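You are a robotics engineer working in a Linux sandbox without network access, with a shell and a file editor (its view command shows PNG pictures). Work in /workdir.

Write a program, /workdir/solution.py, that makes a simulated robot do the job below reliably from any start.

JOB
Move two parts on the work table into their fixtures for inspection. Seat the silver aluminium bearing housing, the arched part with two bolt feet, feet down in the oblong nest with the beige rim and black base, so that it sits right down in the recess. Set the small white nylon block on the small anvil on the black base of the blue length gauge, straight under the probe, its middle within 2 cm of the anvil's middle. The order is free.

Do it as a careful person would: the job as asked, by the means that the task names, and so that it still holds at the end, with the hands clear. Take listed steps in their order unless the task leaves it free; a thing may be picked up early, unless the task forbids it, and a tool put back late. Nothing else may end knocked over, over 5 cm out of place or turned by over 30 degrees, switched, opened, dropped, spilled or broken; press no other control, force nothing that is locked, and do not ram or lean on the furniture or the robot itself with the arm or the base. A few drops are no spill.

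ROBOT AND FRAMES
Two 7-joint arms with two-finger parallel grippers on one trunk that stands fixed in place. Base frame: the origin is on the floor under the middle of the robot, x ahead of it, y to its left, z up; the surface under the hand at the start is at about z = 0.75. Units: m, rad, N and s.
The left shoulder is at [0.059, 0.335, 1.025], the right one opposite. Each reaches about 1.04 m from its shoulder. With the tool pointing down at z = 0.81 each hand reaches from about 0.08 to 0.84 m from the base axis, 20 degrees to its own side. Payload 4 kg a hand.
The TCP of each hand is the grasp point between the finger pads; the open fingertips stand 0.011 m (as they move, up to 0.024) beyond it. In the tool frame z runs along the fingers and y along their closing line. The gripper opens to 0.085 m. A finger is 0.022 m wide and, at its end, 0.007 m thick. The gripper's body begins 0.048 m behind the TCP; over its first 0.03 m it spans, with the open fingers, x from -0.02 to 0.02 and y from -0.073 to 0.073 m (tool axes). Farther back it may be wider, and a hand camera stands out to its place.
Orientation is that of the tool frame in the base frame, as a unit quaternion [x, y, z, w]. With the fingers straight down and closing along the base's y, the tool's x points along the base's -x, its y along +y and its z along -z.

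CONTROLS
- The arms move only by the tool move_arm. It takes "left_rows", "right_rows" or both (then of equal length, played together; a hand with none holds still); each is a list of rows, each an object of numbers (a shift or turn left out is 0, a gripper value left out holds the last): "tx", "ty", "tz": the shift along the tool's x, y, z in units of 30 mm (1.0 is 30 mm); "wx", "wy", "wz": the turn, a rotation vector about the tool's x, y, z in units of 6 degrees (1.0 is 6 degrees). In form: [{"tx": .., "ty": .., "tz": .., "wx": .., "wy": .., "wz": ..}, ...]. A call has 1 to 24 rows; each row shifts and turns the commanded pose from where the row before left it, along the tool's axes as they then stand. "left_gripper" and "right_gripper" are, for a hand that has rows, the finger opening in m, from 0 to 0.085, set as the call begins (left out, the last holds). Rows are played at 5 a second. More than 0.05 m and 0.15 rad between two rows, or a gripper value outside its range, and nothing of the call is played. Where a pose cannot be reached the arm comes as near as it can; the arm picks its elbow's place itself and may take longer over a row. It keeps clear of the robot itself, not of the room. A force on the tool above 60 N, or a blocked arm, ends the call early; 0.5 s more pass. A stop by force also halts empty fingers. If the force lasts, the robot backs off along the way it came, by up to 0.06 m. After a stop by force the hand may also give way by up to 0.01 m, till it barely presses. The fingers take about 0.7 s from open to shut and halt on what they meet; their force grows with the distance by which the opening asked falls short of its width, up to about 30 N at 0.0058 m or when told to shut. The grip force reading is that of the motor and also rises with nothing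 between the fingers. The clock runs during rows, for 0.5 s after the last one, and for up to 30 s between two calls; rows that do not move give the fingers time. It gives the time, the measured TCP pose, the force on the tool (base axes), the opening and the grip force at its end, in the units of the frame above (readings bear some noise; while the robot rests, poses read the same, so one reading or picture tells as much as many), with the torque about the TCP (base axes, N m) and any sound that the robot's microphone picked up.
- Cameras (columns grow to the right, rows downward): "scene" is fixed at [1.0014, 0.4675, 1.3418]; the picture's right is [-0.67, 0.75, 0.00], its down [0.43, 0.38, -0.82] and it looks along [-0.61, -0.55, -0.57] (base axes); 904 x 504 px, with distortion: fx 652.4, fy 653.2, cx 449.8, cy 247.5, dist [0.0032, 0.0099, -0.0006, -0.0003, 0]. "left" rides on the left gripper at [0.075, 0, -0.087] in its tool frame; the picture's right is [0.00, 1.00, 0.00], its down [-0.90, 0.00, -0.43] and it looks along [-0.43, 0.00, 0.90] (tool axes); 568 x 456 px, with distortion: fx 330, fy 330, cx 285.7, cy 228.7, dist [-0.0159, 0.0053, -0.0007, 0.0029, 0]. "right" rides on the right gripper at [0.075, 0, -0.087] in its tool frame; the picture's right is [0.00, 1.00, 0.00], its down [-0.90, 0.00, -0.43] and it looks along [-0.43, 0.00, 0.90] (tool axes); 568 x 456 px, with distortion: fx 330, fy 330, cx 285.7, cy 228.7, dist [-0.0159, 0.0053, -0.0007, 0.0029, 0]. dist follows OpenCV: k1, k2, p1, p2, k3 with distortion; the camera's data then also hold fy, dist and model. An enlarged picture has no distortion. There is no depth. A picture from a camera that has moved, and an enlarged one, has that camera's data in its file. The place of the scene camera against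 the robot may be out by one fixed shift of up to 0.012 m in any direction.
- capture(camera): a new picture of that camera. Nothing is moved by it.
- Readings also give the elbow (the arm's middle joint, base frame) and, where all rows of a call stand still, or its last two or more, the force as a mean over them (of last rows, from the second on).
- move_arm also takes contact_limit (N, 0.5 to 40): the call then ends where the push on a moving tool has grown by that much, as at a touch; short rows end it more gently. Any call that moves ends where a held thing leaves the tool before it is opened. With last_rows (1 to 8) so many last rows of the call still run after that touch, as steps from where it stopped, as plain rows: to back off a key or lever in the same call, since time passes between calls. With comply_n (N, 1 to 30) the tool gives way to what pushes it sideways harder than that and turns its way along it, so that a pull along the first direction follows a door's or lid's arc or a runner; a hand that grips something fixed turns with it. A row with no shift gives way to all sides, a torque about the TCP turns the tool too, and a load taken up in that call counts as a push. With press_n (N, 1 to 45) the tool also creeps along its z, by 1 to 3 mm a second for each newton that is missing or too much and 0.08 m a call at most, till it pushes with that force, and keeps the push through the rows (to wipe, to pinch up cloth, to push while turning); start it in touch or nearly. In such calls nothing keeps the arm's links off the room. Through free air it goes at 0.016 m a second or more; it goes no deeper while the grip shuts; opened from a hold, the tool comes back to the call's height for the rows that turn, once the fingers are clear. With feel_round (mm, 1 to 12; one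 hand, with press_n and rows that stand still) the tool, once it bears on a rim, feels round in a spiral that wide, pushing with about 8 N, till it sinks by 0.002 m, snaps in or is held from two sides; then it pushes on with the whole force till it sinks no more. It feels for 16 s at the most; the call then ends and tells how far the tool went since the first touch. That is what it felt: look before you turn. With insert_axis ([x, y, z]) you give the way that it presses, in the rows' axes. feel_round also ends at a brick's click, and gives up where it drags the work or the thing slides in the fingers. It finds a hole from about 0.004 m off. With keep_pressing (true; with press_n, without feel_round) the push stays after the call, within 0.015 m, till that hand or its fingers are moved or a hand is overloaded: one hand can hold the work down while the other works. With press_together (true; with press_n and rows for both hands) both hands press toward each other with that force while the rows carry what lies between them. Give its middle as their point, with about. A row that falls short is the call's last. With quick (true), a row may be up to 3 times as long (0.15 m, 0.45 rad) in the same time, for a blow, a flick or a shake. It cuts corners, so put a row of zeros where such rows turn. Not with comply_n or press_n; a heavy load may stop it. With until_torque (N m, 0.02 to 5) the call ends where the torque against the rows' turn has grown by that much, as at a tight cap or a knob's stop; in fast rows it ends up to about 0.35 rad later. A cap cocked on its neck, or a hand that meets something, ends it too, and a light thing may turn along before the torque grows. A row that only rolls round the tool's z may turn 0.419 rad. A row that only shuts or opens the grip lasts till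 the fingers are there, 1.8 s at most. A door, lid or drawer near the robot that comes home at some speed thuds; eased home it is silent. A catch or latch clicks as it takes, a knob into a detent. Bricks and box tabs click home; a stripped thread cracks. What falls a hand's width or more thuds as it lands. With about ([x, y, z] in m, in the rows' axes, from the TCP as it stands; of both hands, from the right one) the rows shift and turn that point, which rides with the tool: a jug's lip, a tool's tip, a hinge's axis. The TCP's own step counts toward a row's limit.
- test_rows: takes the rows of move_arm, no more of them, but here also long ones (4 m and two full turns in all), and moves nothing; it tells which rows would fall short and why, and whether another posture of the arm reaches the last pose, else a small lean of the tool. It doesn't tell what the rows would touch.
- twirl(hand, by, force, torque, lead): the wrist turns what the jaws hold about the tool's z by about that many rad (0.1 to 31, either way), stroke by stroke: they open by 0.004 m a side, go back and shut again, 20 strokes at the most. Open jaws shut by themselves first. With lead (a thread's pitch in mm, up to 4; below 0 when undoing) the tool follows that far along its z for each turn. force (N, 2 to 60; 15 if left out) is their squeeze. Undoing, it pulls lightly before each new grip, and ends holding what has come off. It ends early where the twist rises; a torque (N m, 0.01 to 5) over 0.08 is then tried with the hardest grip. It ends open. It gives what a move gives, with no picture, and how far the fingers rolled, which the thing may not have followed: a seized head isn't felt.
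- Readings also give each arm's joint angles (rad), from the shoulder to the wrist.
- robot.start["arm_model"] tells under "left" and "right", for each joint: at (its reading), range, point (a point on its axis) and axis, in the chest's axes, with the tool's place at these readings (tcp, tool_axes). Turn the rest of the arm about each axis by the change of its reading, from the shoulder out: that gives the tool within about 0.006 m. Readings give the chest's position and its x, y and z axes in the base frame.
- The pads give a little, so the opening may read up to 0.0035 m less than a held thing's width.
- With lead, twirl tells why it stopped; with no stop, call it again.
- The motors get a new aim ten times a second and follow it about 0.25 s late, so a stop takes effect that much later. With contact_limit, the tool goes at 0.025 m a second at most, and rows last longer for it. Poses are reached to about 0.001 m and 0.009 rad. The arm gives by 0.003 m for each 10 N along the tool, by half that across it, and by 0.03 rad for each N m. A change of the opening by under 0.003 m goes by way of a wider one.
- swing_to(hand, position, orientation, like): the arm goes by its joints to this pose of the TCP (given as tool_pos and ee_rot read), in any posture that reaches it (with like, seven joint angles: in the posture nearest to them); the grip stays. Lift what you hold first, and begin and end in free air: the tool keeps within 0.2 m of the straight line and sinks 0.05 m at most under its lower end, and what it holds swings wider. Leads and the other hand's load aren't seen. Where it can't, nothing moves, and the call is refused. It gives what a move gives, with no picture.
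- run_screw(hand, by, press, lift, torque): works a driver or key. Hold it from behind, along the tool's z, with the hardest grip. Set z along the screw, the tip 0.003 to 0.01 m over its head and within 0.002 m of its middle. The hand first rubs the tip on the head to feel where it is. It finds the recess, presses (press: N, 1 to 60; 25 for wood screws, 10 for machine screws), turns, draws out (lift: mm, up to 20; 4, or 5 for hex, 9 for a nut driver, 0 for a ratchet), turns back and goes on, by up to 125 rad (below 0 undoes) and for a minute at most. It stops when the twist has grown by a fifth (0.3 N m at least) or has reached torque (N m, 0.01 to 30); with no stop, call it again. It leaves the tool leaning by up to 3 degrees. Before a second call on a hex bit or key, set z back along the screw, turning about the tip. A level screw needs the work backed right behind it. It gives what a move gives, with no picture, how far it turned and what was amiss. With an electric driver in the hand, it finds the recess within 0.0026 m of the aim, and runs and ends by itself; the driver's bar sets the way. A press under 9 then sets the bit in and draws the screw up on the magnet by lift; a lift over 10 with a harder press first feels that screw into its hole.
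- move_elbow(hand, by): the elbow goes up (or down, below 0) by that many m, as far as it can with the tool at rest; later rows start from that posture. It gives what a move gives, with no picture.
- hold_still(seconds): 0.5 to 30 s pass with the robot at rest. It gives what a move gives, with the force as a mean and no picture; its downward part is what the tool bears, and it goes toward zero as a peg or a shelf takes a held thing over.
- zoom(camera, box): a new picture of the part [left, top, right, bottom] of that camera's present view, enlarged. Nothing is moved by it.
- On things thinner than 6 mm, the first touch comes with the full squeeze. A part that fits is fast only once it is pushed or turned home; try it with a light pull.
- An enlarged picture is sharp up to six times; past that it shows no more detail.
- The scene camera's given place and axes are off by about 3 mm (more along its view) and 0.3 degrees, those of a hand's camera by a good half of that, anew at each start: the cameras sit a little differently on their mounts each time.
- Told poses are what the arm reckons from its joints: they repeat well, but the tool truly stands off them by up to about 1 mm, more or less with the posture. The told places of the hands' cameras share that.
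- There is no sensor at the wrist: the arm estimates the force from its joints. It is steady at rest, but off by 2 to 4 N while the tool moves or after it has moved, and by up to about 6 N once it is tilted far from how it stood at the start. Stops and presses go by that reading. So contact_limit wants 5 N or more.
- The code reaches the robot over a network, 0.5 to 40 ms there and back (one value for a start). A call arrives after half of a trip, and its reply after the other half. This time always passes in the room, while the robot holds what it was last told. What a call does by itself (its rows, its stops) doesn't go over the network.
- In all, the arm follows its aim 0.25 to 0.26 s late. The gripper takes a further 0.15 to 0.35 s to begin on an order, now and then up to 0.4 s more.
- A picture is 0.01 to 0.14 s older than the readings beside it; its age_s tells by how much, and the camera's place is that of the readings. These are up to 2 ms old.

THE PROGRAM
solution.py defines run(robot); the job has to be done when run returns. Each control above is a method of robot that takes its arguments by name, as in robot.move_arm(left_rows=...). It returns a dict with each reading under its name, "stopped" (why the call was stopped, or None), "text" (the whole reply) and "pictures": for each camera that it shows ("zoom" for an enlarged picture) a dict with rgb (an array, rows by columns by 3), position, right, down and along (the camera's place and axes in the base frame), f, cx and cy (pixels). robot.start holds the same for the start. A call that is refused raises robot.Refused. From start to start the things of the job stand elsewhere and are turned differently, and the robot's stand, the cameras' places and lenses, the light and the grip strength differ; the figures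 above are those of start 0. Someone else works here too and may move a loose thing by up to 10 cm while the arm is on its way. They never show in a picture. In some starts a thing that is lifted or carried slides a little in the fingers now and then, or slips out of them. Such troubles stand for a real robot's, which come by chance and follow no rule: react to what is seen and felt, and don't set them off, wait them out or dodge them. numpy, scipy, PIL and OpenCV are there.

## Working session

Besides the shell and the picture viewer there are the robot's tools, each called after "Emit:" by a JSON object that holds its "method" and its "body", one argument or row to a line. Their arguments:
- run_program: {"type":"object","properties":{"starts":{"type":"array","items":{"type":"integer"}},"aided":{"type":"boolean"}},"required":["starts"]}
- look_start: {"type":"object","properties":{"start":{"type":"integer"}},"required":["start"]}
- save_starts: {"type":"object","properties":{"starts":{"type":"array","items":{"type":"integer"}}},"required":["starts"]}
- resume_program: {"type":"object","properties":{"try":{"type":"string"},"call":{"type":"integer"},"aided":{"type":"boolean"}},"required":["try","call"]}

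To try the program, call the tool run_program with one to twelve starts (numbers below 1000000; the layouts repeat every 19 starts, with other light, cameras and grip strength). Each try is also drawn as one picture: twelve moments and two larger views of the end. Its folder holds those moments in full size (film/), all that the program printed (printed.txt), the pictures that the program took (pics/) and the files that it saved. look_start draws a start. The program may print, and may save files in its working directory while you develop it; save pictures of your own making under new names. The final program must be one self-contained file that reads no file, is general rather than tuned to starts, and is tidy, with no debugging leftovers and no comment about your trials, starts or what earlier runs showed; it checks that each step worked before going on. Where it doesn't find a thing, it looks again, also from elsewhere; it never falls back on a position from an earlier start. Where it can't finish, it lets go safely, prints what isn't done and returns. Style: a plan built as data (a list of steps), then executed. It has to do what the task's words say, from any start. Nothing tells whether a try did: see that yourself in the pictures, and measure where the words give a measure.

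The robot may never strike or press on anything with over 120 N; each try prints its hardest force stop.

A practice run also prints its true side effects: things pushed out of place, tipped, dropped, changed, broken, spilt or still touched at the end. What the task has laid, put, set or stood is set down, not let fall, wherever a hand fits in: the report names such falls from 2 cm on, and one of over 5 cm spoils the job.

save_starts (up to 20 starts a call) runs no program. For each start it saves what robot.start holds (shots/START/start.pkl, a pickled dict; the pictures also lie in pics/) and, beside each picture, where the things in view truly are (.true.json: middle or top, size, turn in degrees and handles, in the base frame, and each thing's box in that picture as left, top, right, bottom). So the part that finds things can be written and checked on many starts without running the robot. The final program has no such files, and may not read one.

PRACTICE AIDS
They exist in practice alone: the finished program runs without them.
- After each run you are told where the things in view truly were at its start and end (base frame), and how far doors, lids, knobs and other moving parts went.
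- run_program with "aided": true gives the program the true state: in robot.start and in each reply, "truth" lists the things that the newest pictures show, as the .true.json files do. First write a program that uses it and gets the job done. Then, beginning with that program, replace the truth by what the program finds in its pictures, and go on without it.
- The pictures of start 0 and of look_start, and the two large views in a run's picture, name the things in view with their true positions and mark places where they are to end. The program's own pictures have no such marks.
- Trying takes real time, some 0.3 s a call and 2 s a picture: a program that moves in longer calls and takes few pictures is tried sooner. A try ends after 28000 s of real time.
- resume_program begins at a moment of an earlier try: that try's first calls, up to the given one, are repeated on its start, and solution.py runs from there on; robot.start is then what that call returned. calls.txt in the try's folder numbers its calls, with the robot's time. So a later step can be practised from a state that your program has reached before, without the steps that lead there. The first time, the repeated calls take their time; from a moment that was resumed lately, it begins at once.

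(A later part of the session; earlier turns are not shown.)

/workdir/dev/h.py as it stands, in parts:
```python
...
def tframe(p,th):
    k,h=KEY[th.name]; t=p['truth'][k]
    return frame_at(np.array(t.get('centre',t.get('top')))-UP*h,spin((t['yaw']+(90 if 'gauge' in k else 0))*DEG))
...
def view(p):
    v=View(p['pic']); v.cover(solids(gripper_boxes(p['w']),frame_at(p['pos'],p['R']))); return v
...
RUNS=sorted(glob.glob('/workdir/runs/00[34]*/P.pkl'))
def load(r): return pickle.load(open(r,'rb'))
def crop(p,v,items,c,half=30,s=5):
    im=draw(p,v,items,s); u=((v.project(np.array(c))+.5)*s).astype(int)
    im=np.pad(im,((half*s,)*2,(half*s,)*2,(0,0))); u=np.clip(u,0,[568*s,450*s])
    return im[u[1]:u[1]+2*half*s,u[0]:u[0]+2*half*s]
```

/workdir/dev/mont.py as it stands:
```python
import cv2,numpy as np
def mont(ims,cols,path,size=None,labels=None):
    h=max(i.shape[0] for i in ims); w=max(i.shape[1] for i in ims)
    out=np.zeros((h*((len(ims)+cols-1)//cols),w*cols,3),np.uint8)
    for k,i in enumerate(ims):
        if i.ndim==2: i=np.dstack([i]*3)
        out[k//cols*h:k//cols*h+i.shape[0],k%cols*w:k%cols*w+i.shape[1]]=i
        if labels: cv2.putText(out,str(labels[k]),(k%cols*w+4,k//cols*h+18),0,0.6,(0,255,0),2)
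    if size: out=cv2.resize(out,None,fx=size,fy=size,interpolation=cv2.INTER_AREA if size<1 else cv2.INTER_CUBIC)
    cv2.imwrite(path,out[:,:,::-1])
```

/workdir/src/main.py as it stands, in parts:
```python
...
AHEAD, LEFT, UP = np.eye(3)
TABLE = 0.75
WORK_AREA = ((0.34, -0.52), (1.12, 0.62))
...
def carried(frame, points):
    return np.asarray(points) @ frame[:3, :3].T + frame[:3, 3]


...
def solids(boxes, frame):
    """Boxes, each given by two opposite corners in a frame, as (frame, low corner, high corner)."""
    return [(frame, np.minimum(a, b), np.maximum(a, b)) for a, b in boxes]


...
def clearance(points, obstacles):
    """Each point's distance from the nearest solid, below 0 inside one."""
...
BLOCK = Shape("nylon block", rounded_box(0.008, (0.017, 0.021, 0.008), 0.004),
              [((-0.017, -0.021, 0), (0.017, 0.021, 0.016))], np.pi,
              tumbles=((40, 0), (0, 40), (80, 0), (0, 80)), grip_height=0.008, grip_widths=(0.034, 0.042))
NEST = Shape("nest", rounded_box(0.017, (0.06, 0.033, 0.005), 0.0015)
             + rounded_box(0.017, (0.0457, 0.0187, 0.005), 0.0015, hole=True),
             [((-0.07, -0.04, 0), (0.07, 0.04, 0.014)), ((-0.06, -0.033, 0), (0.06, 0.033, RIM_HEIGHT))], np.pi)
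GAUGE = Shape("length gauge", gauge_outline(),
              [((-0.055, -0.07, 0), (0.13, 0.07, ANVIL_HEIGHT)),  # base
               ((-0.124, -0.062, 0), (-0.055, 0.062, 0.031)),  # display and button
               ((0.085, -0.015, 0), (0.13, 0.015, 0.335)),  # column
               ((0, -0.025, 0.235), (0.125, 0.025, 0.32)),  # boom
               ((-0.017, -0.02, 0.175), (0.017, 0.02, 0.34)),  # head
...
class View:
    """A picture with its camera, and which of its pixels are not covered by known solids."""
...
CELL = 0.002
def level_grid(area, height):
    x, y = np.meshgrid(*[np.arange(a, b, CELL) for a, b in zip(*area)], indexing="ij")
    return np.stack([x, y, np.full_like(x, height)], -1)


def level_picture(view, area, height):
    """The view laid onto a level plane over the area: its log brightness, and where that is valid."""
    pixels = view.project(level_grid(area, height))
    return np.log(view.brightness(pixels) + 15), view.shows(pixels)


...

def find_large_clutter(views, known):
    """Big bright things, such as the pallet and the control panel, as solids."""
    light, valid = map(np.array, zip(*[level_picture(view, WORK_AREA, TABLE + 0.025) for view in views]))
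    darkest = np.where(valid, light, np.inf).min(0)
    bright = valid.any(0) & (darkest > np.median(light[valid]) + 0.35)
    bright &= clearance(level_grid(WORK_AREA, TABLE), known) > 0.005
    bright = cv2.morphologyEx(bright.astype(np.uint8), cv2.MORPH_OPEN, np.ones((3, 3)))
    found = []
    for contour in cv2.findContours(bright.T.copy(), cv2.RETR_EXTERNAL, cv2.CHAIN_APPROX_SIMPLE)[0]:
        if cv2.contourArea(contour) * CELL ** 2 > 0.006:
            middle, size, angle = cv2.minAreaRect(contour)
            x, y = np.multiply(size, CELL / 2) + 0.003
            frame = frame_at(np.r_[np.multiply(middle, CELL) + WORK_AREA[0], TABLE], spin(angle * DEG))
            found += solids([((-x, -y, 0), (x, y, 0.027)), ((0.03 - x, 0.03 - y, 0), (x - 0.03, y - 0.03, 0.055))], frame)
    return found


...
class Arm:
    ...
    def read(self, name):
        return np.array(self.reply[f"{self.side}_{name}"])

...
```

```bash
            try: r=getattr(s._r,name)(**kw)
            except s._r.Refused as e: _log(_who(),name,'REFUSED',e); raise
            for t in r.get('truth',[]):
                if 'spigot' in t['name'] and t['centre'][2]>.775: continue
                _T[t['name']+('_top' if 'top' in t else '')]=t
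            j=_J[0]; a=j.arm
            if name in('capture','zoom'):
                _P.append(dict(tag=_who(),t=_t[0],pic=list(r['pictures'].values())[0],truth=dict(_T),pos=a.frame[:3,3],R=a.frame[:3,:3],w=a.opening,de=j.depth_error[a.side],hold=j.hold,part=j.part and j.part.name,frames={k.name:v for k,v in j.frames.items()},clutter=list(j.clutter)))
            elif 'time' in r:
                _t[0]=r['time']; sd='right' if 'right_rows' in kw or kw.get('hand')=='right' else 'left'; R=Rotation.from_quat(r[sd+'_ee_rot']).as_matrix()
                _log(' .',_who(),sd[0],np.array(r[sd+'_tool_pos']),round(np.arctan2(R[0,1],-R[1,1])/DEG),round(np.arctan2(R[2,0],-R[2,2])/DEG),'q',np.round(r[sd+'_joint angles'],1),'F',r[sd+'_wrist_force'],'w',r[sd+'_opening'],(r['stopped'] or '')[:60])
            return r
        return _call
def _wrap(name,post):
    f=globals()[name]
    def _g(*a,**k):
        r=f(*a,**k); post(r,*a,**k); return r
    globals()[name]=_g
_F=[]
_wrap('fit',lambda r,th,*a,**k:_F.append((th,r)))
def _ms(th):
    m=[round(float(r.match),2) for t,r in _F if t is th]; _F[:]=[x for x in _F if x[0] is not th]; return f'm0 {m[0]} n{len(m)} top {sorted(m)[::-1][:3]}' if len(m)>1 else f'm {m}'
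_wrap('find_part',lambda r,part,*a,**k:_log('FIND',f'#{len(_P)-1}',_fr(part,r),_ms(part)))
_wrap('find_spigots',lambda r,*a:_log('SPIG',[x[0][:2,3] for x in r[::2]],sorted([round(float(x.match),2) for t,x in _F if t is SPIGOT])[::-1][:8],_ms(SPIGOT)[:0],'N',_ms(NEST),'G',_ms(GAUGE),'de',round(_J[0].depth_error['left']*1000,1)))
_wrap('find_large_clutter',lambda r,*a:_log('CLUT',[(x[0][:2,3],x[2][:2],round(yaw_of(x[0])/DEG)) for x in r[::2]]))
_wrap('choose_grasp',lambda r,j:_log('GRASP',round(j.grasp.cost,1),j.grasp.arm.side,j.grasp.pose[:3],j.grasp.pose[3:]/DEG,j.grasp[3:]))
_wrap('track',lambda r,j,*a:_log('TRACK',f'#{len(_P)-1}',(r*1000).round(1),_ms(j.part)))
_wrap('measure_hold',lambda r,j,*a,**k:_log('HOLD',f'#{len(_P)-1}','slid',round(r*1000,1),'lt',round(j.level_tilt()/DEG,1),_fr(j.part,j.held),_ms(j.part)))
_wrap('pose_at_nest',lambda r,j,n:_log('MISS',((j.arm.pose-r)*[1000,1000,1000,1/DEG,1/DEG]).round(2),_ms(NEST)))
_wrap('offset_in',lambda r,j,f:_log('OFFSET',(r[:3,3]*1000).round(1),round(lean_of(r)/DEG,1),_ms(f)))
_Job=Job
def Job(r): _J.append(_Job(r)); return _J[0]
_print=print
def print(*a): _log('PRINT',*a,f'#{len(_P)-1}',[round(float(r.match),2) for t,r in _F[-3:]]); _print(str(a[0])[:130])
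def _dev(robot): _run(robot)
#DEV
def run(robot):
    try: _dev(_Proxy(robot))
    except Exception: _log(traceback.format_exc()); raise
    finally:
        open('log.txt','w').write('\n'.join(_LOG)+'\n'); pickle.dump(_P[:120],open('P.pkl','wb'))
E
cat > dev/build.sh <<'E'
#!/bin/bash
# build.sh [extra.py]  -> debug build
cd /workdir; python3 - "$1" <<'P'
import sys
t=open('dev/debug_tail.py').read()
if sys.argv[1]: t=t.replace('#DEV',open(sys.argv[1]).read())
open('solution.py','w').write(open('src/main.py').read()+t)
P
python3 -c "import solution"
E
chmod +x dev/build.sh; dev/build.sh
cd dev; cat > t8.py <<'E'
from h import *
import main
class A: pass
for r in RUNS:
    P=load(r); S=[p for p in P if p['tag'] in('s1','s2','s3')]; V=[view(p) for p in S]
    known=sum([solids(th.boxes,tframe(S[-1],th)) for th in (NEST,GAUGE,HOUSING,BLOCK)],[])
    t=time.time(); c=find_large_clutter(V,known)
    print(r[14:-6],[(x[0][:2,3],x[2][:2],round(yaw_of(x[0])/DEG)) for x in c[::2]])
    tr=[np.array(t['centre'][:2]) for k,t in S[-1]['truth'].items() if 'spigot' in k]
    f=[(i,fit(SPIGOT,F,V,STANDING,.003)) for i,F in enumerate(sweep(SPIGOT,V,WORK_AREA,120)) if clearance(F[:3,3],known+c)>.012]
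    d=lambda x:min(np.linalg.norm(x.frame[:2,3]-q) for q in tr)
    print('   sp',len(tr),[(i,round(float(x.match),2),round(1000*d(x))) for i,x in f if d(x)<.008],[(*x.frame[:2,3].round(2).tolist(),round(float(x.match),2)) for i,x in f if x.match>.35 and d(x)>.035 and x.frame[0,3]<.97],round(time.time()-t,1))
E
python3 t8.py
```

```text
003_start0 [(array([0.68, 0.45]), array([0.12, 0.15]), 90), (array([ 0.62, -0.47]), array([0.06, 0.1 ]), 90)]
   sp 2 [(0, 0.87, 2), (4, 0.68, 3), (88, 0.27, 6)] [] 1.0
003_start16 [(array([0.85, 0.34]), array([0.18, 0.21]), 0)]
   sp 3 [(0, 0.92, 2), (1, 0.86, 2)] [] 0.9
003_start3 [(array([0.84, 0.45]), array([0.15, 0.13]), 1), (array([ 0.71, -0.46]), array([0.06, 0.1 ]), 90)]
   sp 2 [(0, 0.93, 1), (2, 0.81, 1)] [] 1.0
004_start1 [(array([0.75, 0.52]), array([0.15, 0.1 ]), 0), (array([ 0.67, -0.42]), array([0.11, 0.1 ]), 90)]
   sp 2 [(0, 0.9, 2), (3, 0.73, 2)] [] 0.9
004_start11 [(array([0.93, 0.53]), array([0.09, 0.13]), 90), (array([ 0.69, -0.41]), array([0.11, 0.08]), 90)]
   sp 1 [(0, 0.87, 4)] [(0.81, 0.35, 0.82)] 1.0
004_start14 [(array([0.78, 0.5 ]), array([0.12, 0.15]), 90), (array([ 0.7 , -0.44]), array([0.08, 0.08]), 90)]
   sp 2 [(0, 0.85, 3), (2, 0.59, 3)] [(0.8, -0.44, 0.48)] 1.0
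004_start15 [(array([0.75, 0.5 ]), array([0.12, 0.15]), 90), (array([0.46, 0.36]), array([0.08, 0.12]), 63), (array([ 0.62, -0.44]), array([0.09, 0.1 ]), 90)]
   sp 2 [(0, 0.93, 3), (3, 0.75, 3), (28, 0.27, 8)] [] 1.0
004_start17 [(array([0.82, 0.47]), array([0.15, 0.15]), 90), (array([0.51, 0.37]), array([0.06, 0.06]), 1), (array([ 0.62, -0.44]), array([0.09, 0.1 ]), 90)]
   sp 2 [(0, 0.84, 3), (3, 0.73, 2)] [] 0.8
004_start18 [(array([0.77, 0.52]), array([0.1 , 0.15]), 90), (array([ 0.66, -0.41]), array([0.11, 0.1 ]), 90)]
   sp 2 [(0, 0.82, 4), (3, 0.78, 5), (40, 0.3, 4)] [(0.78, -0.47, 0.38)] 0.9
004_start2 [(array([0.82, 0.36]), array([0.15, 0.2 ]), 0), (array([ 0.62, -0.46]), array([0.06, 0.1 ]), 90)]
   sp 2 [(0, 0.77, 1), (2, 0.76, 1)] [] 0.8
004_start5 [(array([0.94, 0.52]), array([0.1 , 0.13]), 90), (array([ 0.69, -0.41]), array([0.11, 0.08]), 90)]
   sp 2 [(0, 0.84, 3), (2, 0.74, 2)] [(0.91, -0.32, 0.36)] 0.9
004_start6 [(array([0.72, 0.47]), array([0.15, 0.15]), 90), (array([ 0.62, -0.46]), array([0.06, 0.1 ]), 90)]
   sp 2 [(0, 0.91, 1), (2, 0.77, 1)] [] 0.9
004_start9 [(array([0.7 , 0.47]), array([0.15, 0.15]), 90), (array([0.47, 0.33]), array([0.13, 0.09]), 80), (array([0.44, 0.05]), array([0.05, 0.06]), 71), (array([ 0.62, -0.46]), array([0.06, 0.1 ]), 90)]
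   sp 2 [(0, 0.88, 2)] [] 0.8
```

```bash
cd /workdir; python3 - <<'E'
s=open('src/main.py').read()
a=s.index("def find_large_clutter"); b=s.index("            middle, size, angle")
s=s[:a]+'''def find_large_clutter(views, known):
    """Big bright things, such as the pallet and the control panel, as solids. Unlike glare, they have sharp borders."""
    light, valid = map(np.array, zip(*[level_picture(view, WORK_AREA, TABLE + 0.025) for view in views]))
    darkest = np.where(valid, light, light.max()).min(0)
    sharp = cv2.morphologyEx(darkest, cv2.MORPH_GRADIENT, np.ones((7, 7))) > 0.3
    inside = cv2.erode(valid.any(0).astype(np.uint8), np.ones((7, 7)), borderValue=0) > 0
    bright = inside & (darkest > np.median(light[valid]) + 0.5) & (clearance(level_grid(WORK_AREA, TABLE), known) > 0.005)
    bright = cv2.morphologyEx(bright.astype(np.uint8), cv2.MORPH_OPEN, np.ones((3, 3)))
    found = []
    for contour in cv2.findContours(bright.T.copy(), cv2.RETR_EXTERNAL, cv2.CHAIN_APPROX_NONE)[0]:
        border = tuple(contour[:, 0].T)
        if cv2.contourArea(contour) * CELL ** 2 > 0.006 and (sharp & inside)[border].sum() > 0.75 * inside[border].sum():
'''+s[b:]
open('src/main.py','w').write(s)
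E
cd dev; cat > t8.py <<'E'
from h import *
ims=[]
for r in RUNS[1:]:
    P=load(r); S=[p for p in P if p['tag'] in('s1','s2','s3')]; V=[view(p) for p in S]
    known=sum([solids(th.boxes,tframe(S[-1],th)) for th in (NEST,GAUGE)],[])
    c=find_large_clutter(V,known)
    light, valid = map(np.array, zip(*[level_picture(view, WORK_AREA, TABLE + 0.025) for view in V]))
    d=np.where(valid,light,9).min(0)-np.median(light[valid]); im=np.dstack([np.clip(80+d*170,0,255)*(d<3)]*3).astype(np.uint8); im[(d>.5)&(d<3),2]=60
    for F,lo,hi in c[::2]:
        q=((carried(F,[(lo[0],lo[1],0),(lo[0],hi[1],0),(hi[0],hi[1],0),(hi[0],lo[1],0)])[:,:2]-WORK_AREA[0])/CELL)[:,::-1].astype(np.int32); cv2.polylines(im,[q],True,(255,0,0),2)
    ims.append(im[::-1,::-1])
mont(ims,4,'a.png',.75,[r[14:-6] for r in RUNS[1:]])
E
python3 t8.py; ./build.sh
```

```text
(no output)
```

View /workdir/dev/a.png

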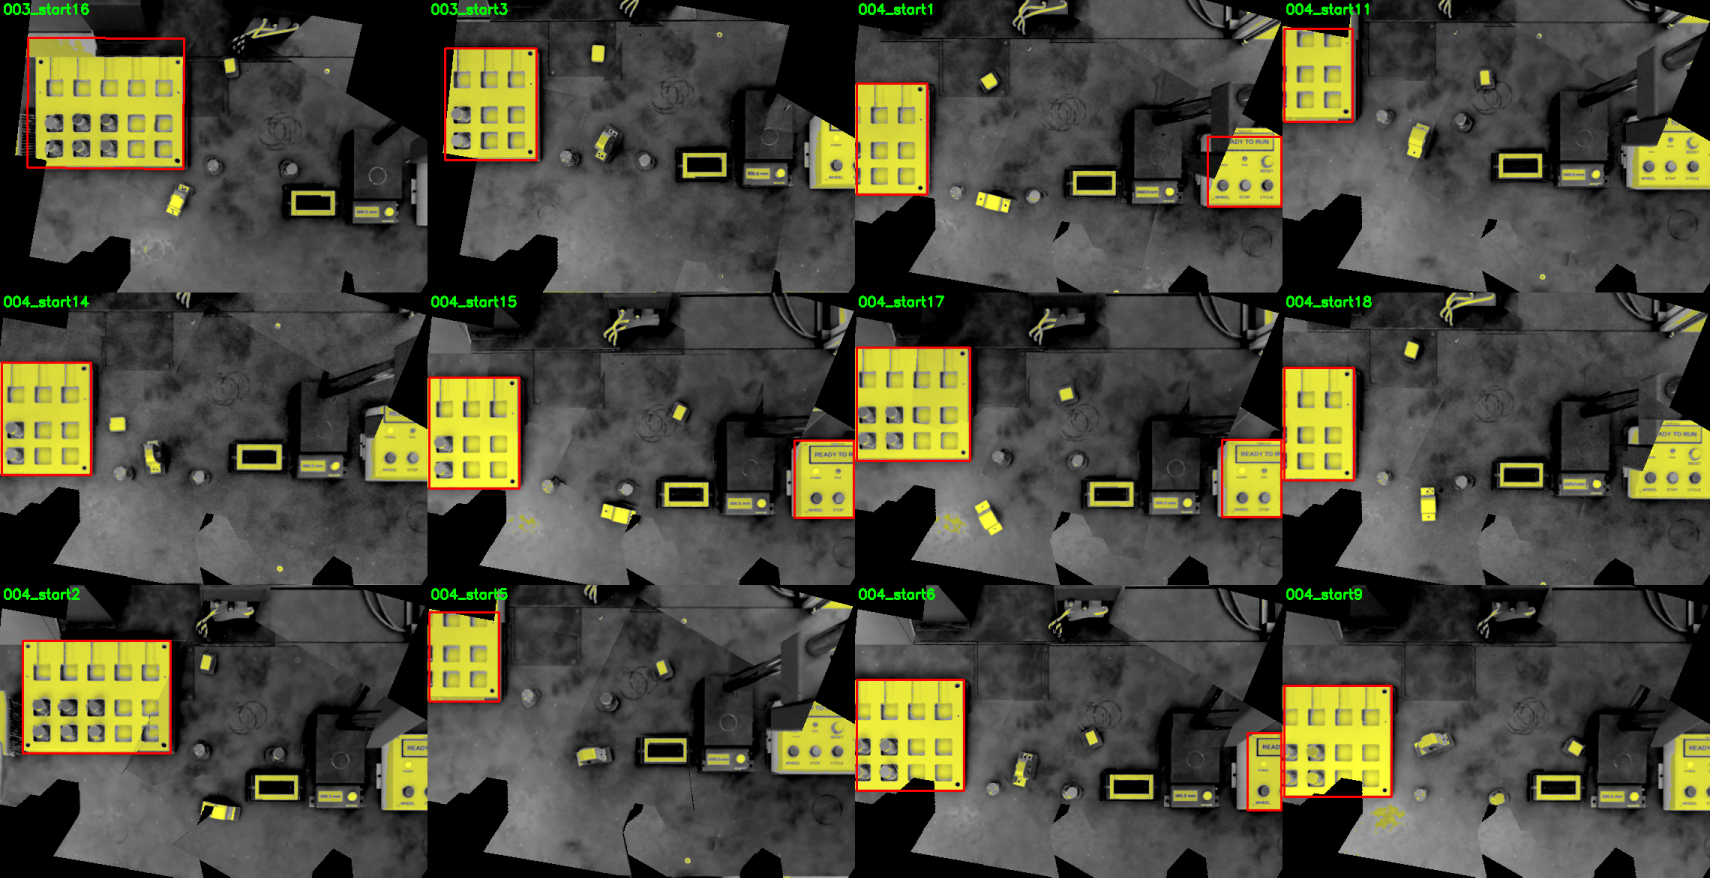

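Emit:
{"method": "run_program", "body": {
  "starts": [4],
  "aided": true
}}

```text
start 4: the program ran to its end; ended at 137 s after 111 calls; force stops 0; side effects: none; picture: runs/006_start4/film.png
truly, at the start (base frame, m): aluminium bearing housing middle [0.607, 0.089, 0.775], turned -1.0 degrees; housing nest top [0.58, -0.12, 0.762], turned -90.0 degrees; housing nest middle [0.58, -0.12, 0.761], turned -90.0 degrees; white nylon block middle [0.927, 0.198, 0.758], turned 31.0 degrees; gauge anvil top [0.65, -0.285, 0.785], turned -90.0 degrees; gauge probe middle [0.65, -0.285, 0.975], slid to 0.0 (shut 0.0, open 0.11); white measure button middle [0.556, -0.32, 0.776], slid to -0.0 (shut 0.0, open 0.004); green wheel button middle [0.565, -0.445, 0.814], slid to -0.0 (shut 0.0, open 0.004); red stop button middle [0.565, -0.5, 0.814], slid to -0.0 (shut 0.0, open 0.004); rusty spigot middle [0.71, 0.25, 0.765], turned -90.0 degrees; yellow reset button middle [0.624, -0.555, 0.814], slid to -0.0 (shut 0.0, open 0.004); steel spigot middle [0.7, 0.04, 0.765], turned -90.0 degrees
truly, at the end (base frame, m): aluminium bearing housing middle [0.58, -0.12, 0.787], turned -90.0 degrees; housing nest top [0.58, -0.12, 0.762], turned -90.0 degrees; housing nest middle [0.58, -0.12, 0.761], turned -90.0 degrees; white nylon block middle [0.649, -0.283, 0.793], turned -42.0 degrees; gauge anvil top [0.65, -0.285, 0.785], turned -90.0 degrees; green wheel button middle [0.565, -0.445, 0.814], slid to -0.0 (shut 0.0, open 0.004); red stop button middle [0.565, -0.5, 0.814], slid to -0.0 (shut 0.0, open 0.004); blue cycle button middle [0.565, -0.555, 0.814], slid to -0.0 (shut 0.0, open 0.004); steel spigot middle [0.7, 0.04, 0.765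], turned -90.0 degrees; gauge probe middle [0.65, -0.285, 0.975], slid to 0.0 (shut 0.0, open 0.11); hatch switch middle [0.565, -0.625, 0.822], turned to 0.0 degrees (shut 0.0, open 90.0); white measure button middle [0.556, -0.32, 0.776], slid to -0.0 (shut 0.0, open 0.004); rusty spigot middle [0.71, 0.25, 0.765], turned -90.0 degrees; yellow reset button middle [0.624, -0.555, 0.814], slid to -0.0 (shut 0.0, open 0.004); chuck switch middle [0.565, -0.705, 0.822], turned to 0.0 degrees (shut 0.0, open 90.0)
truly, parts that move: gauge probe slides from 0 (shut) to 110 (open) mm: 0 at the start, 0 to 0 on the way, 0 at the end; white measure button slides from 0 (shut) to 4 (open) mm: -0 at the start, -0 to -0 on the way, -0 at the end; green wheel button slides from 0 (shut) to 4 (open) mm: -0 at the start, -0 to -0 on the way, -0 at the end; red stop button slides from 0 (shut) to 4 (open) mm: -0 at the start, -0 to -0 on the way, -0 at the end; yellow reset button slides from 0 (shut) to 4 (open) mm: -0 at the start, -0 to -0 on the way, -0 at the end; blue cycle button slides from 0 (shut) to 4 (open) mm: -0 at the start, -0 to -0 on the way, -0 at the end; hatch switch turns from 0 (shut) to 90 (open) degrees: 0 at the start, 0 to 0 on the way, 0 at the end; right chuck jaw slides from 0 (shut) to 12 (open) mm: 0 at the start, 0 to 0 on the way, 0 at the end
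Trying to seat the bearing housing in the nest: the fingers don't hold the bearing housing by its sides
Done:
Done:
Done:
Done:
```

```bash
cd /workdir; cut -c1-210 runs/006_start4/log.txt | grep -v "offset_in/locate/travel"
```

```text
   2.7  . park_spare_arm r [ 0.33 -0.45  1.08] 144 0 q [-1.8 -0.  -1.3  1.8 -0.   1.4  3. ] F [0.1, 1.8, 0.9] w 0.0851 
   4.0  . survey l [0.488 0.238 1.14 ] 180 0 q [-0.   0.3 -0.4  1.2  0.1  1.6  2.8] F [-1.4, 0.4, -1.9] w 0.0851 
   8.7  . survey/travel l [0.482 0.256 1.148] -35 27 q [-0.1 -0.  -0.   1.6 -0.3  1.1  0.7] F [-0.9, 0.8, -1.6] w 0.0851 
  10.2  . survey/travel l [0.48  0.26  1.149] -6 32 q [-0.2 -0.1 -0.3  1.8 -0.   0.9 -0. ] F [-1.7, 0.3, -1.5] w 0.0851 
  12.4  . survey/travel l [0.721 0.261 1.149] -4 32 q [-0.   0.5 -0.3  1.1  0.2  1.1 -0.2] F [-2.7, 0.6, -2.0] w 0.0851 
  14.8  . survey/travel l [ 0.701 -0.     1.151] -16 32 q [ 0.4  0.7 -0.3  0.8  0.4  1.2 -0.4] F [-1.4, 2.0, -1.0] w 0.0851 
  17.0  . survey/travel l [ 0.479 -0.099  1.149] -28 32 q [ 0.7  0.3 -0.3  1.3  0.4  1.1 -0.6] F [-0.3, 1.3, -0.5] w 0.0851 
  17.0 CLUT [(array([0.862, 0.472]), array([0.143, 0.167]), 90), (array([ 0.616, -0.472]), array([0.045, 0.097]), 90)]
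  17.0 FIND #3 bearing [0.607 0.089 0.775] yaw -0.6 lean 0.0 ERR [-0.2  0.4  0. ] truelean 0 m0 0.98 n5 top [0.98, 0.63, 0.46]
  17.0 FIND #3 nylon b [0.926 0.198 0.758] yaw 33.1 lean 6.0 ERR [-0.6  0.1  0. ] truelean 0 m0 0.97 n5 top [0.97, 0.67, 0.65]
  17.0 SPIG [array([0.7 , 0.04]), array([0.71, 0.25])] [0.89, 0.8, 0.45, 0.42, 0.41, 0.41, 0.41, 0.36]  N m0 0.95 n4 top [0.95, 0.67, 0.66] G m0 0.94 n4 top [0.94, 0.56, 0.4] de -1.0
  30.8 FIND #5 nylon b [0.926 0.199 0.758] yaw 31.1 lean 0.0 ERR [-0.9  1.3  0. ] truelean 0 m [0.97]
  30.8 OFFSET [277.3 483.    0. ] 0.0 m [0.0]
  33.7  . approach/travel l [0.918 0.194 0.823] 31 60 q [ 0.7  1.4  0.9  0.7  0.1  0.6 -1.3] F [-2.2, 1.3, -2.1] w 0.0644 
  33.7 TRACK #6 [-0.8 -0.6 -0. ] m [0.94]
  36.4  . approach l [0.916 0.193 0.774] 31 60 q [ 0.7  1.5  1.   0.7  0.1  0.6 -1.4] F [-3.5, 1.1, -1.6] w 0.0644 
  36.4 TRACK #7 [ 1.   0.2 -0. ] m [0.94]
  38.0  . grip/set_opening l [0.916 0.193 0.774] 31 60 q [ 0.7  1.5  1.   0.7  0.1  0.6 -1.4] F [-3.8, 1.0, -1.5] w 0.0419 
  38.0 HOLD #8 slid 16.7 lt 66.2 nylon b [0.932 0.203 0.743] yaw 31.2 lean 6.0 ERR [  5.1   4.1 -15.1] truelean 0 m0 0.62 n28 top [0.86, 0.85, 0.85]
  40.0  . lift l [0.916 0.193 0.835] 31 60 q [ 0.7  1.4  0.9  0.8  0.1  0.6 -1.3] F [-1.2, 1.0, -3.9] w 0.0419 
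  40.0 HOLD #9 slid 11.2 lt 51.0 nylon b [0.925 0.201 0.813] yaw 31.1 lean 9.2 ERR [-0.5  2.3 -5.2] truelean 1 m0 0.65 n28 top [0.77, 0.76, 0.76]
  44.9  . carry_to_gauge/carry l [ 0.648 -0.162  0.829] -42 60 q [ 1.2  1.2  0.8  1.7  0.5 -0.8 -1.1] F [0.9, 0.6, 0.0] w 0.0419 
  44.9 HOLD #10 slid 6.6 lt 49.1 nylon b [ 0.656 -0.17   0.801] yaw -41.6 lean 11.3 ERR [ 0.4  0.9 -3.1] truelean 1 m0 0.5 n28 top [0.89, 0.88, 0.88]
  50.7  . set_on_anvil l [ 0.64  -0.275  0.833] -41 60 q [ 1.2  1.2  0.8  1.4  0.5 -0.4 -1.2] F [-0.2, 1.6, -3.4] w 0.0419 
  50.7 HOLD #11 slid 0.4 lt 49.1 nylon b [ 0.649 -0.284  0.805] yaw -41.6 lean 11.1 ERR [ 0.9  0.1 -3.4] truelean 1 m0 0.86 n28 top [0.86, 0.86, 0.86]
  52.8  . set_on_anvil/lower l [ 0.641 -0.274  0.818] -41 60 q [ 1.2  1.2  0.8  1.4  0.5 -0.4 -1.2] F [0.6, 1.1, -1.1] w 0.0419 
  54.5  . release/set_opening l [ 0.641 -0.274  0.817] -41 60 q [ 1.2  1.2  0.8  1.4  0.5 -0.4 -1.2] F [1.0, 1.9, -0.9] w 0.064 
  55.9  . release l [ 0.641 -0.274  0.868] -41 60 q [ 1.2  1.1  0.7  1.4  0.6 -0.4 -1.2] F [-0.4, 0.0, -1.1] w 0.064 
  59.8 FIND #13 nylon b [ 0.649 -0.282  0.792] yaw -41.6 lean 12.6 ERR [-0.3  0.9 -1.1] truelean 0 m [0.88]
  59.8 OFFSET [-0.4  0.6 33.5] 12.6 m [0.78]
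  64.2 FIND #15 bearing [0.607 0.089 0.775] yaw -0.8 lean 0.0 ERR [-0.5  0.5  0. ] truelean 0 m [0.98]
  64.2 OFFSET [208.3 -27.4   0.6] 0.1 m [0.98]
  66.5  . approach/travel l [0.601 0.09  0.845] -1 30 q [ 0.6  0.7 -0.   1.8  0.9  0.3 -1.4] F [-0.5, 1.0, -1.8] w 0.0581 
  66.5 TRACK #16 [-0.   1.6 -0. ] m [0.96]
  69.2  . approach l [0.6   0.09  0.796] -1 30 q [ 0.6  0.8  0.2  1.8  1.   0.2 -1.5] F [-1.3, 0.2, -2.6] w 0.0581 
  69.2 TRACK #17 [-0.4 -1.3 -0. ] m [0.96]
  70.9  . grip/set_opening l [0.6   0.09  0.796] -1 30 q [ 0.6  0.8  0.2  1.8  1.   0.2 -1.5] F [-1.1, 0.5, -1.9] w 0.036 
  70.9 HOLD #18 slid 1.2 lt 29.8 bearing [0.606 0.09  0.774] yaw -0.6 lean 0.3 ERR [-1.   1.  -1.2] truelean 0 m [0.91]
  72.5  . lift l [0.6   0.09  0.842] -1 30 q [ 0.6  0.7  0.   1.8  0.9  0.3 -1.4] F [-1.1, 1.0, -3.9] w 0.036 
  72.5 HOLD #19 slid 0.5 lt 29.8 bearing [0.606 0.09  0.819] yaw -0.7 lean 0.2 ERR [-1.3  1.1 -1.2] truelean 0 m [0.91]
  72.5 MISS [ 20.11 203.16  31.75  89.35   0.1 ] m []
  77.2  . carry_to_nest/carry l [ 0.579 -0.114  0.843] -90 30 q [ 0.   1.2 -1.2  1.2  0.8  0.9  0.5] F [-1.6, 1.1, -0.1] w 0.036 
  77.2 HOLD #20 slid 24.5 lt 29.8 bearing [ 0.578 -0.118  0.795] yaw -90.5 lean 0.2 ERR [-0.3  0.5 -1.6] truelean 3 m0 0.69 n28 top [0.84, 0.83, 0.69]
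  77.2 HOLD #21 slid 0.4 lt 29.8 bearing [ 0.578 -0.118  0.795] yaw -91.1 lean 0.3 ERR [ 0.   0.3 -1.8] truelean 3 m0 0.81 n28 top [0.84, 0.83, 0.83]
  77.2 MISS [-1.42  1.96  9.77 -0.99 -0.1 ] m [0.94]
  78.9  . seat_in_nest l [ 0.58  -0.115  0.844] -89 30 q [ 0.   1.2 -1.2  1.2  0.9  0.9  0.5] F [-2.4, 0.3, -5.0] w 0.036 
  78.9 HOLD #22 slid 0.3 lt 29.8 bearing [ 0.579 -0.119  0.797] yaw -90.3 lean 0.2 ERR [ 0.3  1.2 -2.2] truelean 3 m0 0.81 n28 top [0.83, 0.82, 0.82]
  78.9 MISS [-0.48  0.9  11.1  -0.24 -0.2 ] m [0.94]
  80.2  . seat_in_nest l [ 0.582 -0.116  0.847] -89 30 q [ 0.   1.2 -1.2  1.2  0.8  0.9  0.5] F [-1.9, 0.0, -4.1] w 0.036 
  80.2 HOLD #23 slid 0.3 lt 29.8 bearing [ 0.58  -0.12   0.799] yaw -90.2 lean 0.4 ERR [ 0.3  0.6 -1.8] truelean 3 m0 0.79 n28 top [0.82, 0.81, 0.81]
  80.2 MISS [ 0.1  -0.57 13.44 -0.15  0.31] m [0.94]
  81.4  . seat_in_nest l [ 0.582 -0.116  0.847] -89 30 q [ 0.   1.2 -1.2  1.2  0.8  0.9  0.5] F [-1.5, 0.0, -3.6] w 0.036 
  81.4 HOLD #24 slid 0.4 lt 29.8 bearing [ 0.58  -0.119  0.8  ] yaw -89.7 lean 0.2 ERR [ 0.2  0.5 -2.5] truelean 3 m0 0.8 n28 top [0.85, 0.85, 0.85]
  81.4 MISS [ 0.69  0.21 14.08  0.45 -0.2 ] m [0.94]
  82.6  . seat_in_nest l [ 0.58  -0.116  0.846] -89 30 q [ 0.1  1.2 -1.2  1.2  0.8  0.9  0.5] F [-0.7, 0.8, -3.1] w 0.036 
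  82.6 HOLD #25 slid 0.4 lt 29.8 bearing [ 0.579 -0.12   0.798] yaw -90.2 lean 0.2 ERR [ 0.1  1.  -2.6] truelean 3 m0 0.8 n28 top [0.82, 0.81, 0.81]
  82.6 MISS [-0.62 -0.6  13.02 -0.1  -0.18] m [0.94]
  83.9  . seat_in_nest l [ 0.581 -0.115  0.847] -89 30 q [ 0.   1.2 -1.2  1.2  0.8  0.9  0.5] F [-0.7, 0.2, -3.9] w 0.036 
  83.9 HOLD #26 slid 0.4 lt 29.4 bearing [ 0.58  -0.119  0.799] yaw -90.1 lean 0.8 ERR [ 0.6  0.9 -2.3] truelean 3 m0 0.79 n28 top [0.85, 0.85, 0.84]
  83.9 MISS [-0.09  1.35 13.16 -0.02  0.72] m [0.94]
  85.2  . seat_in_nest l [ 0.581 -0.116  0.848] -89 30 q [ 0.1  1.2 -1.2  1.2  0.8  0.9  0.5] F [0.3, -0.6, -3.4] w 0.036 
  85.2 HOLD #27 slid 0.4 lt 29.4 bearing [ 0.58 -0.12  0.8 ] yaw -90.1 lean 0.2 ERR [ 0.8  1.3 -2.3] truelean 3 m0 0.79 n28 top [0.82, 0.82, 0.82]
  85.2 MISS [ 0.13  0.06 14.4  -0.04  0.15] m [0.94]
  87.6  . seat_in_nest l [ 0.582 -0.116  0.842] -89 30 q [ 0.1  1.2 -1.2  1.2  0.9  0.9  0.5] F [-0.5, -0.8, -0.7] w 0.036 stopped in row 8 (left hand): the force on the tool changed 
  87.6 HOLD #28 slid 0.4 lt 29.4 bearing [ 0.581 -0.12   0.794] yaw -90.2 lean 0.3 ERR [ 0.7  1.4 -1.9] truelean 3 m0 0.83 n28 top [0.86, 0.86, 0.85]
  87.6 MISS [ 0.73  0.22  8.6  -0.12  0.23] m [0.94]
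  89.6  . seat_in_nest l [ 0.58  -0.116  0.85 ] -89 29 q [ 0.1  1.2 -1.2  1.2  0.9  0.9  0.5] F [-1.6, 0.9, 1.9] w 0.0 
  89.6 PRINT Trying to seat the bearing housing in the nest: the fingers don't hold the bearing housing by its sides #29 []
  91.9  . recover/release/set_opening l [ 0.58  -0.116  0.85 ] -89 29 q [ 0.1  1.2 -1.2  1.2  0.9  0.9  0.5] F [-1.1, 0.3, -2.7] w 0.0581 
  93.2  . recover/release l [ 0.58  -0.116  0.896] -89 29 q [ 0.1  1.2 -1.2  1.2  0.8  1.   0.5] F [-1.3, 1.1, -3.3] w 0.0581 
  96.9 FIND #31 bearing [ 0.588 -0.12   0.793] yaw 90.2 lean 19.4 ERR [-0.4  1.  -1. ] truelean 21 m0 0.55 n26 top [0.9, 0.59, 0.55]
  96.9 OFFSET [-0.3  0.7 20.2] 19.4 m [0.98]
 101.6  . approach/travel l [ 0.592 -0.115  0.863] -90 29 q [ 0.1  1.2 -1.2  1.1  0.9  1.   0.6] F [-2.4, 1.6, -3.0] w 0.0647 
 101.6 TRACK #32 [-0.2 -0.5  0. ] m [0.92]
 104.3  . approach l [ 0.59  -0.114  0.814] -90 29 q [ 0.1  1.3 -1.2  1.2  0.9  0.9  0.5] F [-0.8, 1.4, 1.3] w 0.0647 
 104.3 TRACK #33 [-0.  -0.1 -0. ] m [0.88]
 106.6  . grip/set_opening l [ 0.588 -0.115  0.815] -90 29 q [ 0.1  1.3 -1.2  1.2  0.9  0.9  0.6] F [-5.9, 3.8, 4.0] w 0.0389 
 106.6 HOLD #34 slid 8.8 lt 22.3 bearing [ 0.587 -0.13   0.789] yaw 88.6 lean 6.7 ERR [ 3.5 -9.2 -2.6] truelean 11 m0 0.34 n28 top [0.59, 0.59, 0.59]
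 108.8  . lift l [ 0.591 -0.114  0.848] -90 29 q [ 0.1  1.2 -1.2  1.2  0.9  0.9  0.5] F [-1.2, 1.4, -1.7] w 0.036 
 108.8 HOLD #35 slid 9.4 lt 29.6 bearing [ 0.59  -0.12   0.819] yaw 89.6 lean 0.5 ERR [-0.   0.2 -1.6] truelean 1 m0 0.68 n28 top [0.96, 0.95, 0.95]
 108.8 MISS [ 9.69 -0.34 32.29 -0.26 -0.43] m []
 110.5  . carry_to_nest/carry l [ 0.581 -0.114  0.848] -90 29 q [ 0.   1.2 -1.2  1.2  0.9  0.9  0.5] F [-0.4, 0.2, -3.3] w 0.036 
 110.5 HOLD #36 slid 0.6 lt 29.6 bearing [ 0.58  -0.12   0.819] yaw 89.0 lean 0.5 ERR [ 0.1  0.4 -2.7] truelean 2 m [0.9]
 110.5 HOLD #37 slid 0.5 lt 29.6 bearing [ 0.58  -0.119  0.819] yaw 89.6 lean 0.5 ERR [-0.3  0.6 -1.9] truelean 2 m [0.91]
 110.5 MISS [-0.19 -0.11 33.15 -0.2  -0.36] m [0.94]
 112.3  . seat_in_nest l [ 0.581 -0.115  0.828] -89 30 q [ 0.   1.3 -1.2  1.2  0.9  0.9  0.5] F [-0.9, 1.8, -1.7] w 0.036 
 112.3 HOLD #38 slid 0.4 lt 29.6 bearing [ 0.579 -0.12   0.799] yaw 90.2 lean 0.7 ERR [-0.5  0.6 -2.4] truelean 2 m [0.87]
 112.3 MISS [-0.22 -0.66 12.93  0.3   0.23] m [0.94]
 113.3  . seat_in_nest l [ 0.581 -0.114  0.829] -89 30 q [ 0.   1.3 -1.2  1.2  0.9  0.9  0.5] F [-0.9, 1.8, -3.0] w 0.036 
 113.3 HOLD #39 slid 0.4 lt 29.6 bearing [ 0.58  -0.119  0.8  ] yaw 90.4 lean 0.7 ERR [ 0.3  0.7 -2.9] truelean 2 m [0.89]
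 113.3 MISS [ 0.12  0.47 14.8   0.56  0.24] m [0.94]
 114.2  . seat_in_nest l [ 0.581 -0.114  0.828] -90 29 q [ 0.   1.3 -1.2  1.2  0.9  0.9  0.5] F [-1.5, 2.8, -2.3] w 0.036 
 114.2 HOLD #40 slid 0.5 lt 29.6 bearing [ 0.58  -0.12   0.799] yaw 89.2 lean 0.3 ERR [ 0.1  0.3 -2.4] truelean 1 m0 0.84 n28 top [0.88, 0.87, 0.86]
 114.2 MISS [ 0.1  -0.27 12.77 -0.63 -0.3 ] m [0.94]
 115.5  . seat_in_nest l [ 0.581 -0.114  0.828] -90 30 q [ 0.   1.3 -1.2  1.2  0.9  0.9  0.5] F [-1.8, 2.2, -2.0] w 0.036 
 115.5 HOLD #41 slid 0.3 lt 29.6 bearing [ 0.58  -0.12   0.799] yaw 89.7 lean 0.3 ERR [ 0.3  0.7 -3. ] truelean 2 m0 0.85 n28 top [0.89, 0.89, 0.89]
 115.5 MISS [ 0.35 -0.25 13.54 -0.16  0.22] m [0.94]
 117.8  . seat_in_nest l [ 0.581 -0.114  0.823] -90 30 q [ 0.   1.3 -1.2  1.2  0.9  0.9  0.5] F [0.2, 2.6, -0.7] w 0.036 stopped in row 7 (left hand): the force on the tool changed 
 117.8 HOLD #42 slid 0.8 lt 29.6 bearing [ 0.58  -0.12   0.794] yaw 90.5 lean 0.9 ERR [-0.3  0.5 -2.1] truelean 2 m [0.91]
 117.8 MISS [-0.24  0.09  7.77  0.63 -0.01] m [0.94]
 119.0  . seat_in_nest l [ 0.581 -0.114  0.828] -90 30 q [ 0.   1.3 -1.2  1.2  0.9  0.9  0.5] F [-0.3, 1.6, -3.4] w 0.036 
 119.0 HOLD #43 slid 0.4 lt 29.6 bearing [ 0.58  -0.119  0.799] yaw 89.8 lean 0.4 ERR [-0.2  0.8 -3. ] truelean 1 m [0.91]
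 119.0 MISS [-0.03  0.47 13.43 -0.13  0.07] m [0.94]
 121.5  . seat_in_nest l [ 0.581 -0.114  0.814] -90 30 q [ 0.   1.3 -1.2  1.2  0.9  0.9  0.5] F [-0.4, 0.7, 1.7] w 0.036 
 121.5 HOLD #44 slid 1.3 lt 29.6 bearing [ 0.58  -0.12   0.786] yaw 89.8 lean 0.3 ERR [-0.7  0.4 -1.4] truelean 1 m [0.92]
 121.5 MISS [-0.   -0.02 -0.47 -0.07  0.24] m [0.94]
 123.3  . release/set_opening l [ 0.581 -0.114  0.812] -90 30 q [ 0.   1.3 -1.2  1.2  0.9  0.9  0.5] F [-0.9, -0.5, 1.0] w 0.0647 
 124.6  . release l [ 0.581 -0.114  0.862] -90 30 q [ 0.   1.2 -1.2  1.2  0.8  0.9  0.5] F [-1.7, 1.8, -1.3] w 0.0647 
 128.3 FIND #46 bearing [ 0.58  -0.12   0.785] yaw 90.1 lean 0.3 ERR [-0.2  0.1 -2.4] truelean 0 m [0.96]
 128.3 OFFSET [-0.1 -0.2 11.1] 0.3 m [0.99]
 131.7 FIND #48 nylon b [ 0.649 -0.282  0.792] yaw -39.6 lean 13.1 ERR [-0.1  0.8 -1.2] truelean 0 m [0.92]
 131.7 OFFSET [ 0.3  2.4 34.1] 13.2 m [0.8]
 135.0 FIND #50 bearing [ 0.58  -0.12   0.785] yaw 90.1 lean 0.8 ERR [-0.1  0.2 -2. ] truelean 0 m [0.96]
 135.0 OFFSET [ 0.  -0.2 11.1] 0.8 m [0.99]
 137.2  . withdraw/travel l [0.549 0.1   1.1  ] -20 30 q [-0.3  0.3 -1.   1.6  0.5  0.9 -0.5] F [-2.1, 2.2, -2.0] w 0.0851 
 137.2 PRINT Done: find the nest and the gauge #50 []
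 137.2 PRINT Done: set the nylon block on the anvil #50 []
 137.2 PRINT Done: seat the bearing housing in the nest #50 []
 137.2 PRINT Done: take the hand clear #50 []
```

```bash
cd /workdir/dev; cat >> h.py <<'E'
def V_(p,mask=True):
    v=view(p) if mask else View(p['pic']); v.origin+=v.axes[:,2]*p.get('de',0); return v
def az(p): return np.arctan2(p['R'][0,1],-p['R'][1,1])
E
cat > t9.py <<'E'
from h import *
P=load('/workdir/runs/006_start4/P.pkl'); ims=[]
for i in (4,6,7,8,9,10,12,13):
    p=P[i]; v=V_(p,False); T=tframe(p,BLOCK); h=70 if 6<=i<=10 else 42
    ims.append(crop(p,v,[(BLOCK,T)],T[:3,3]+UP*.008,h,210//h))
mont(ims,4,'a.png')
E
python3 t9.py
```

```text
(no output)
```

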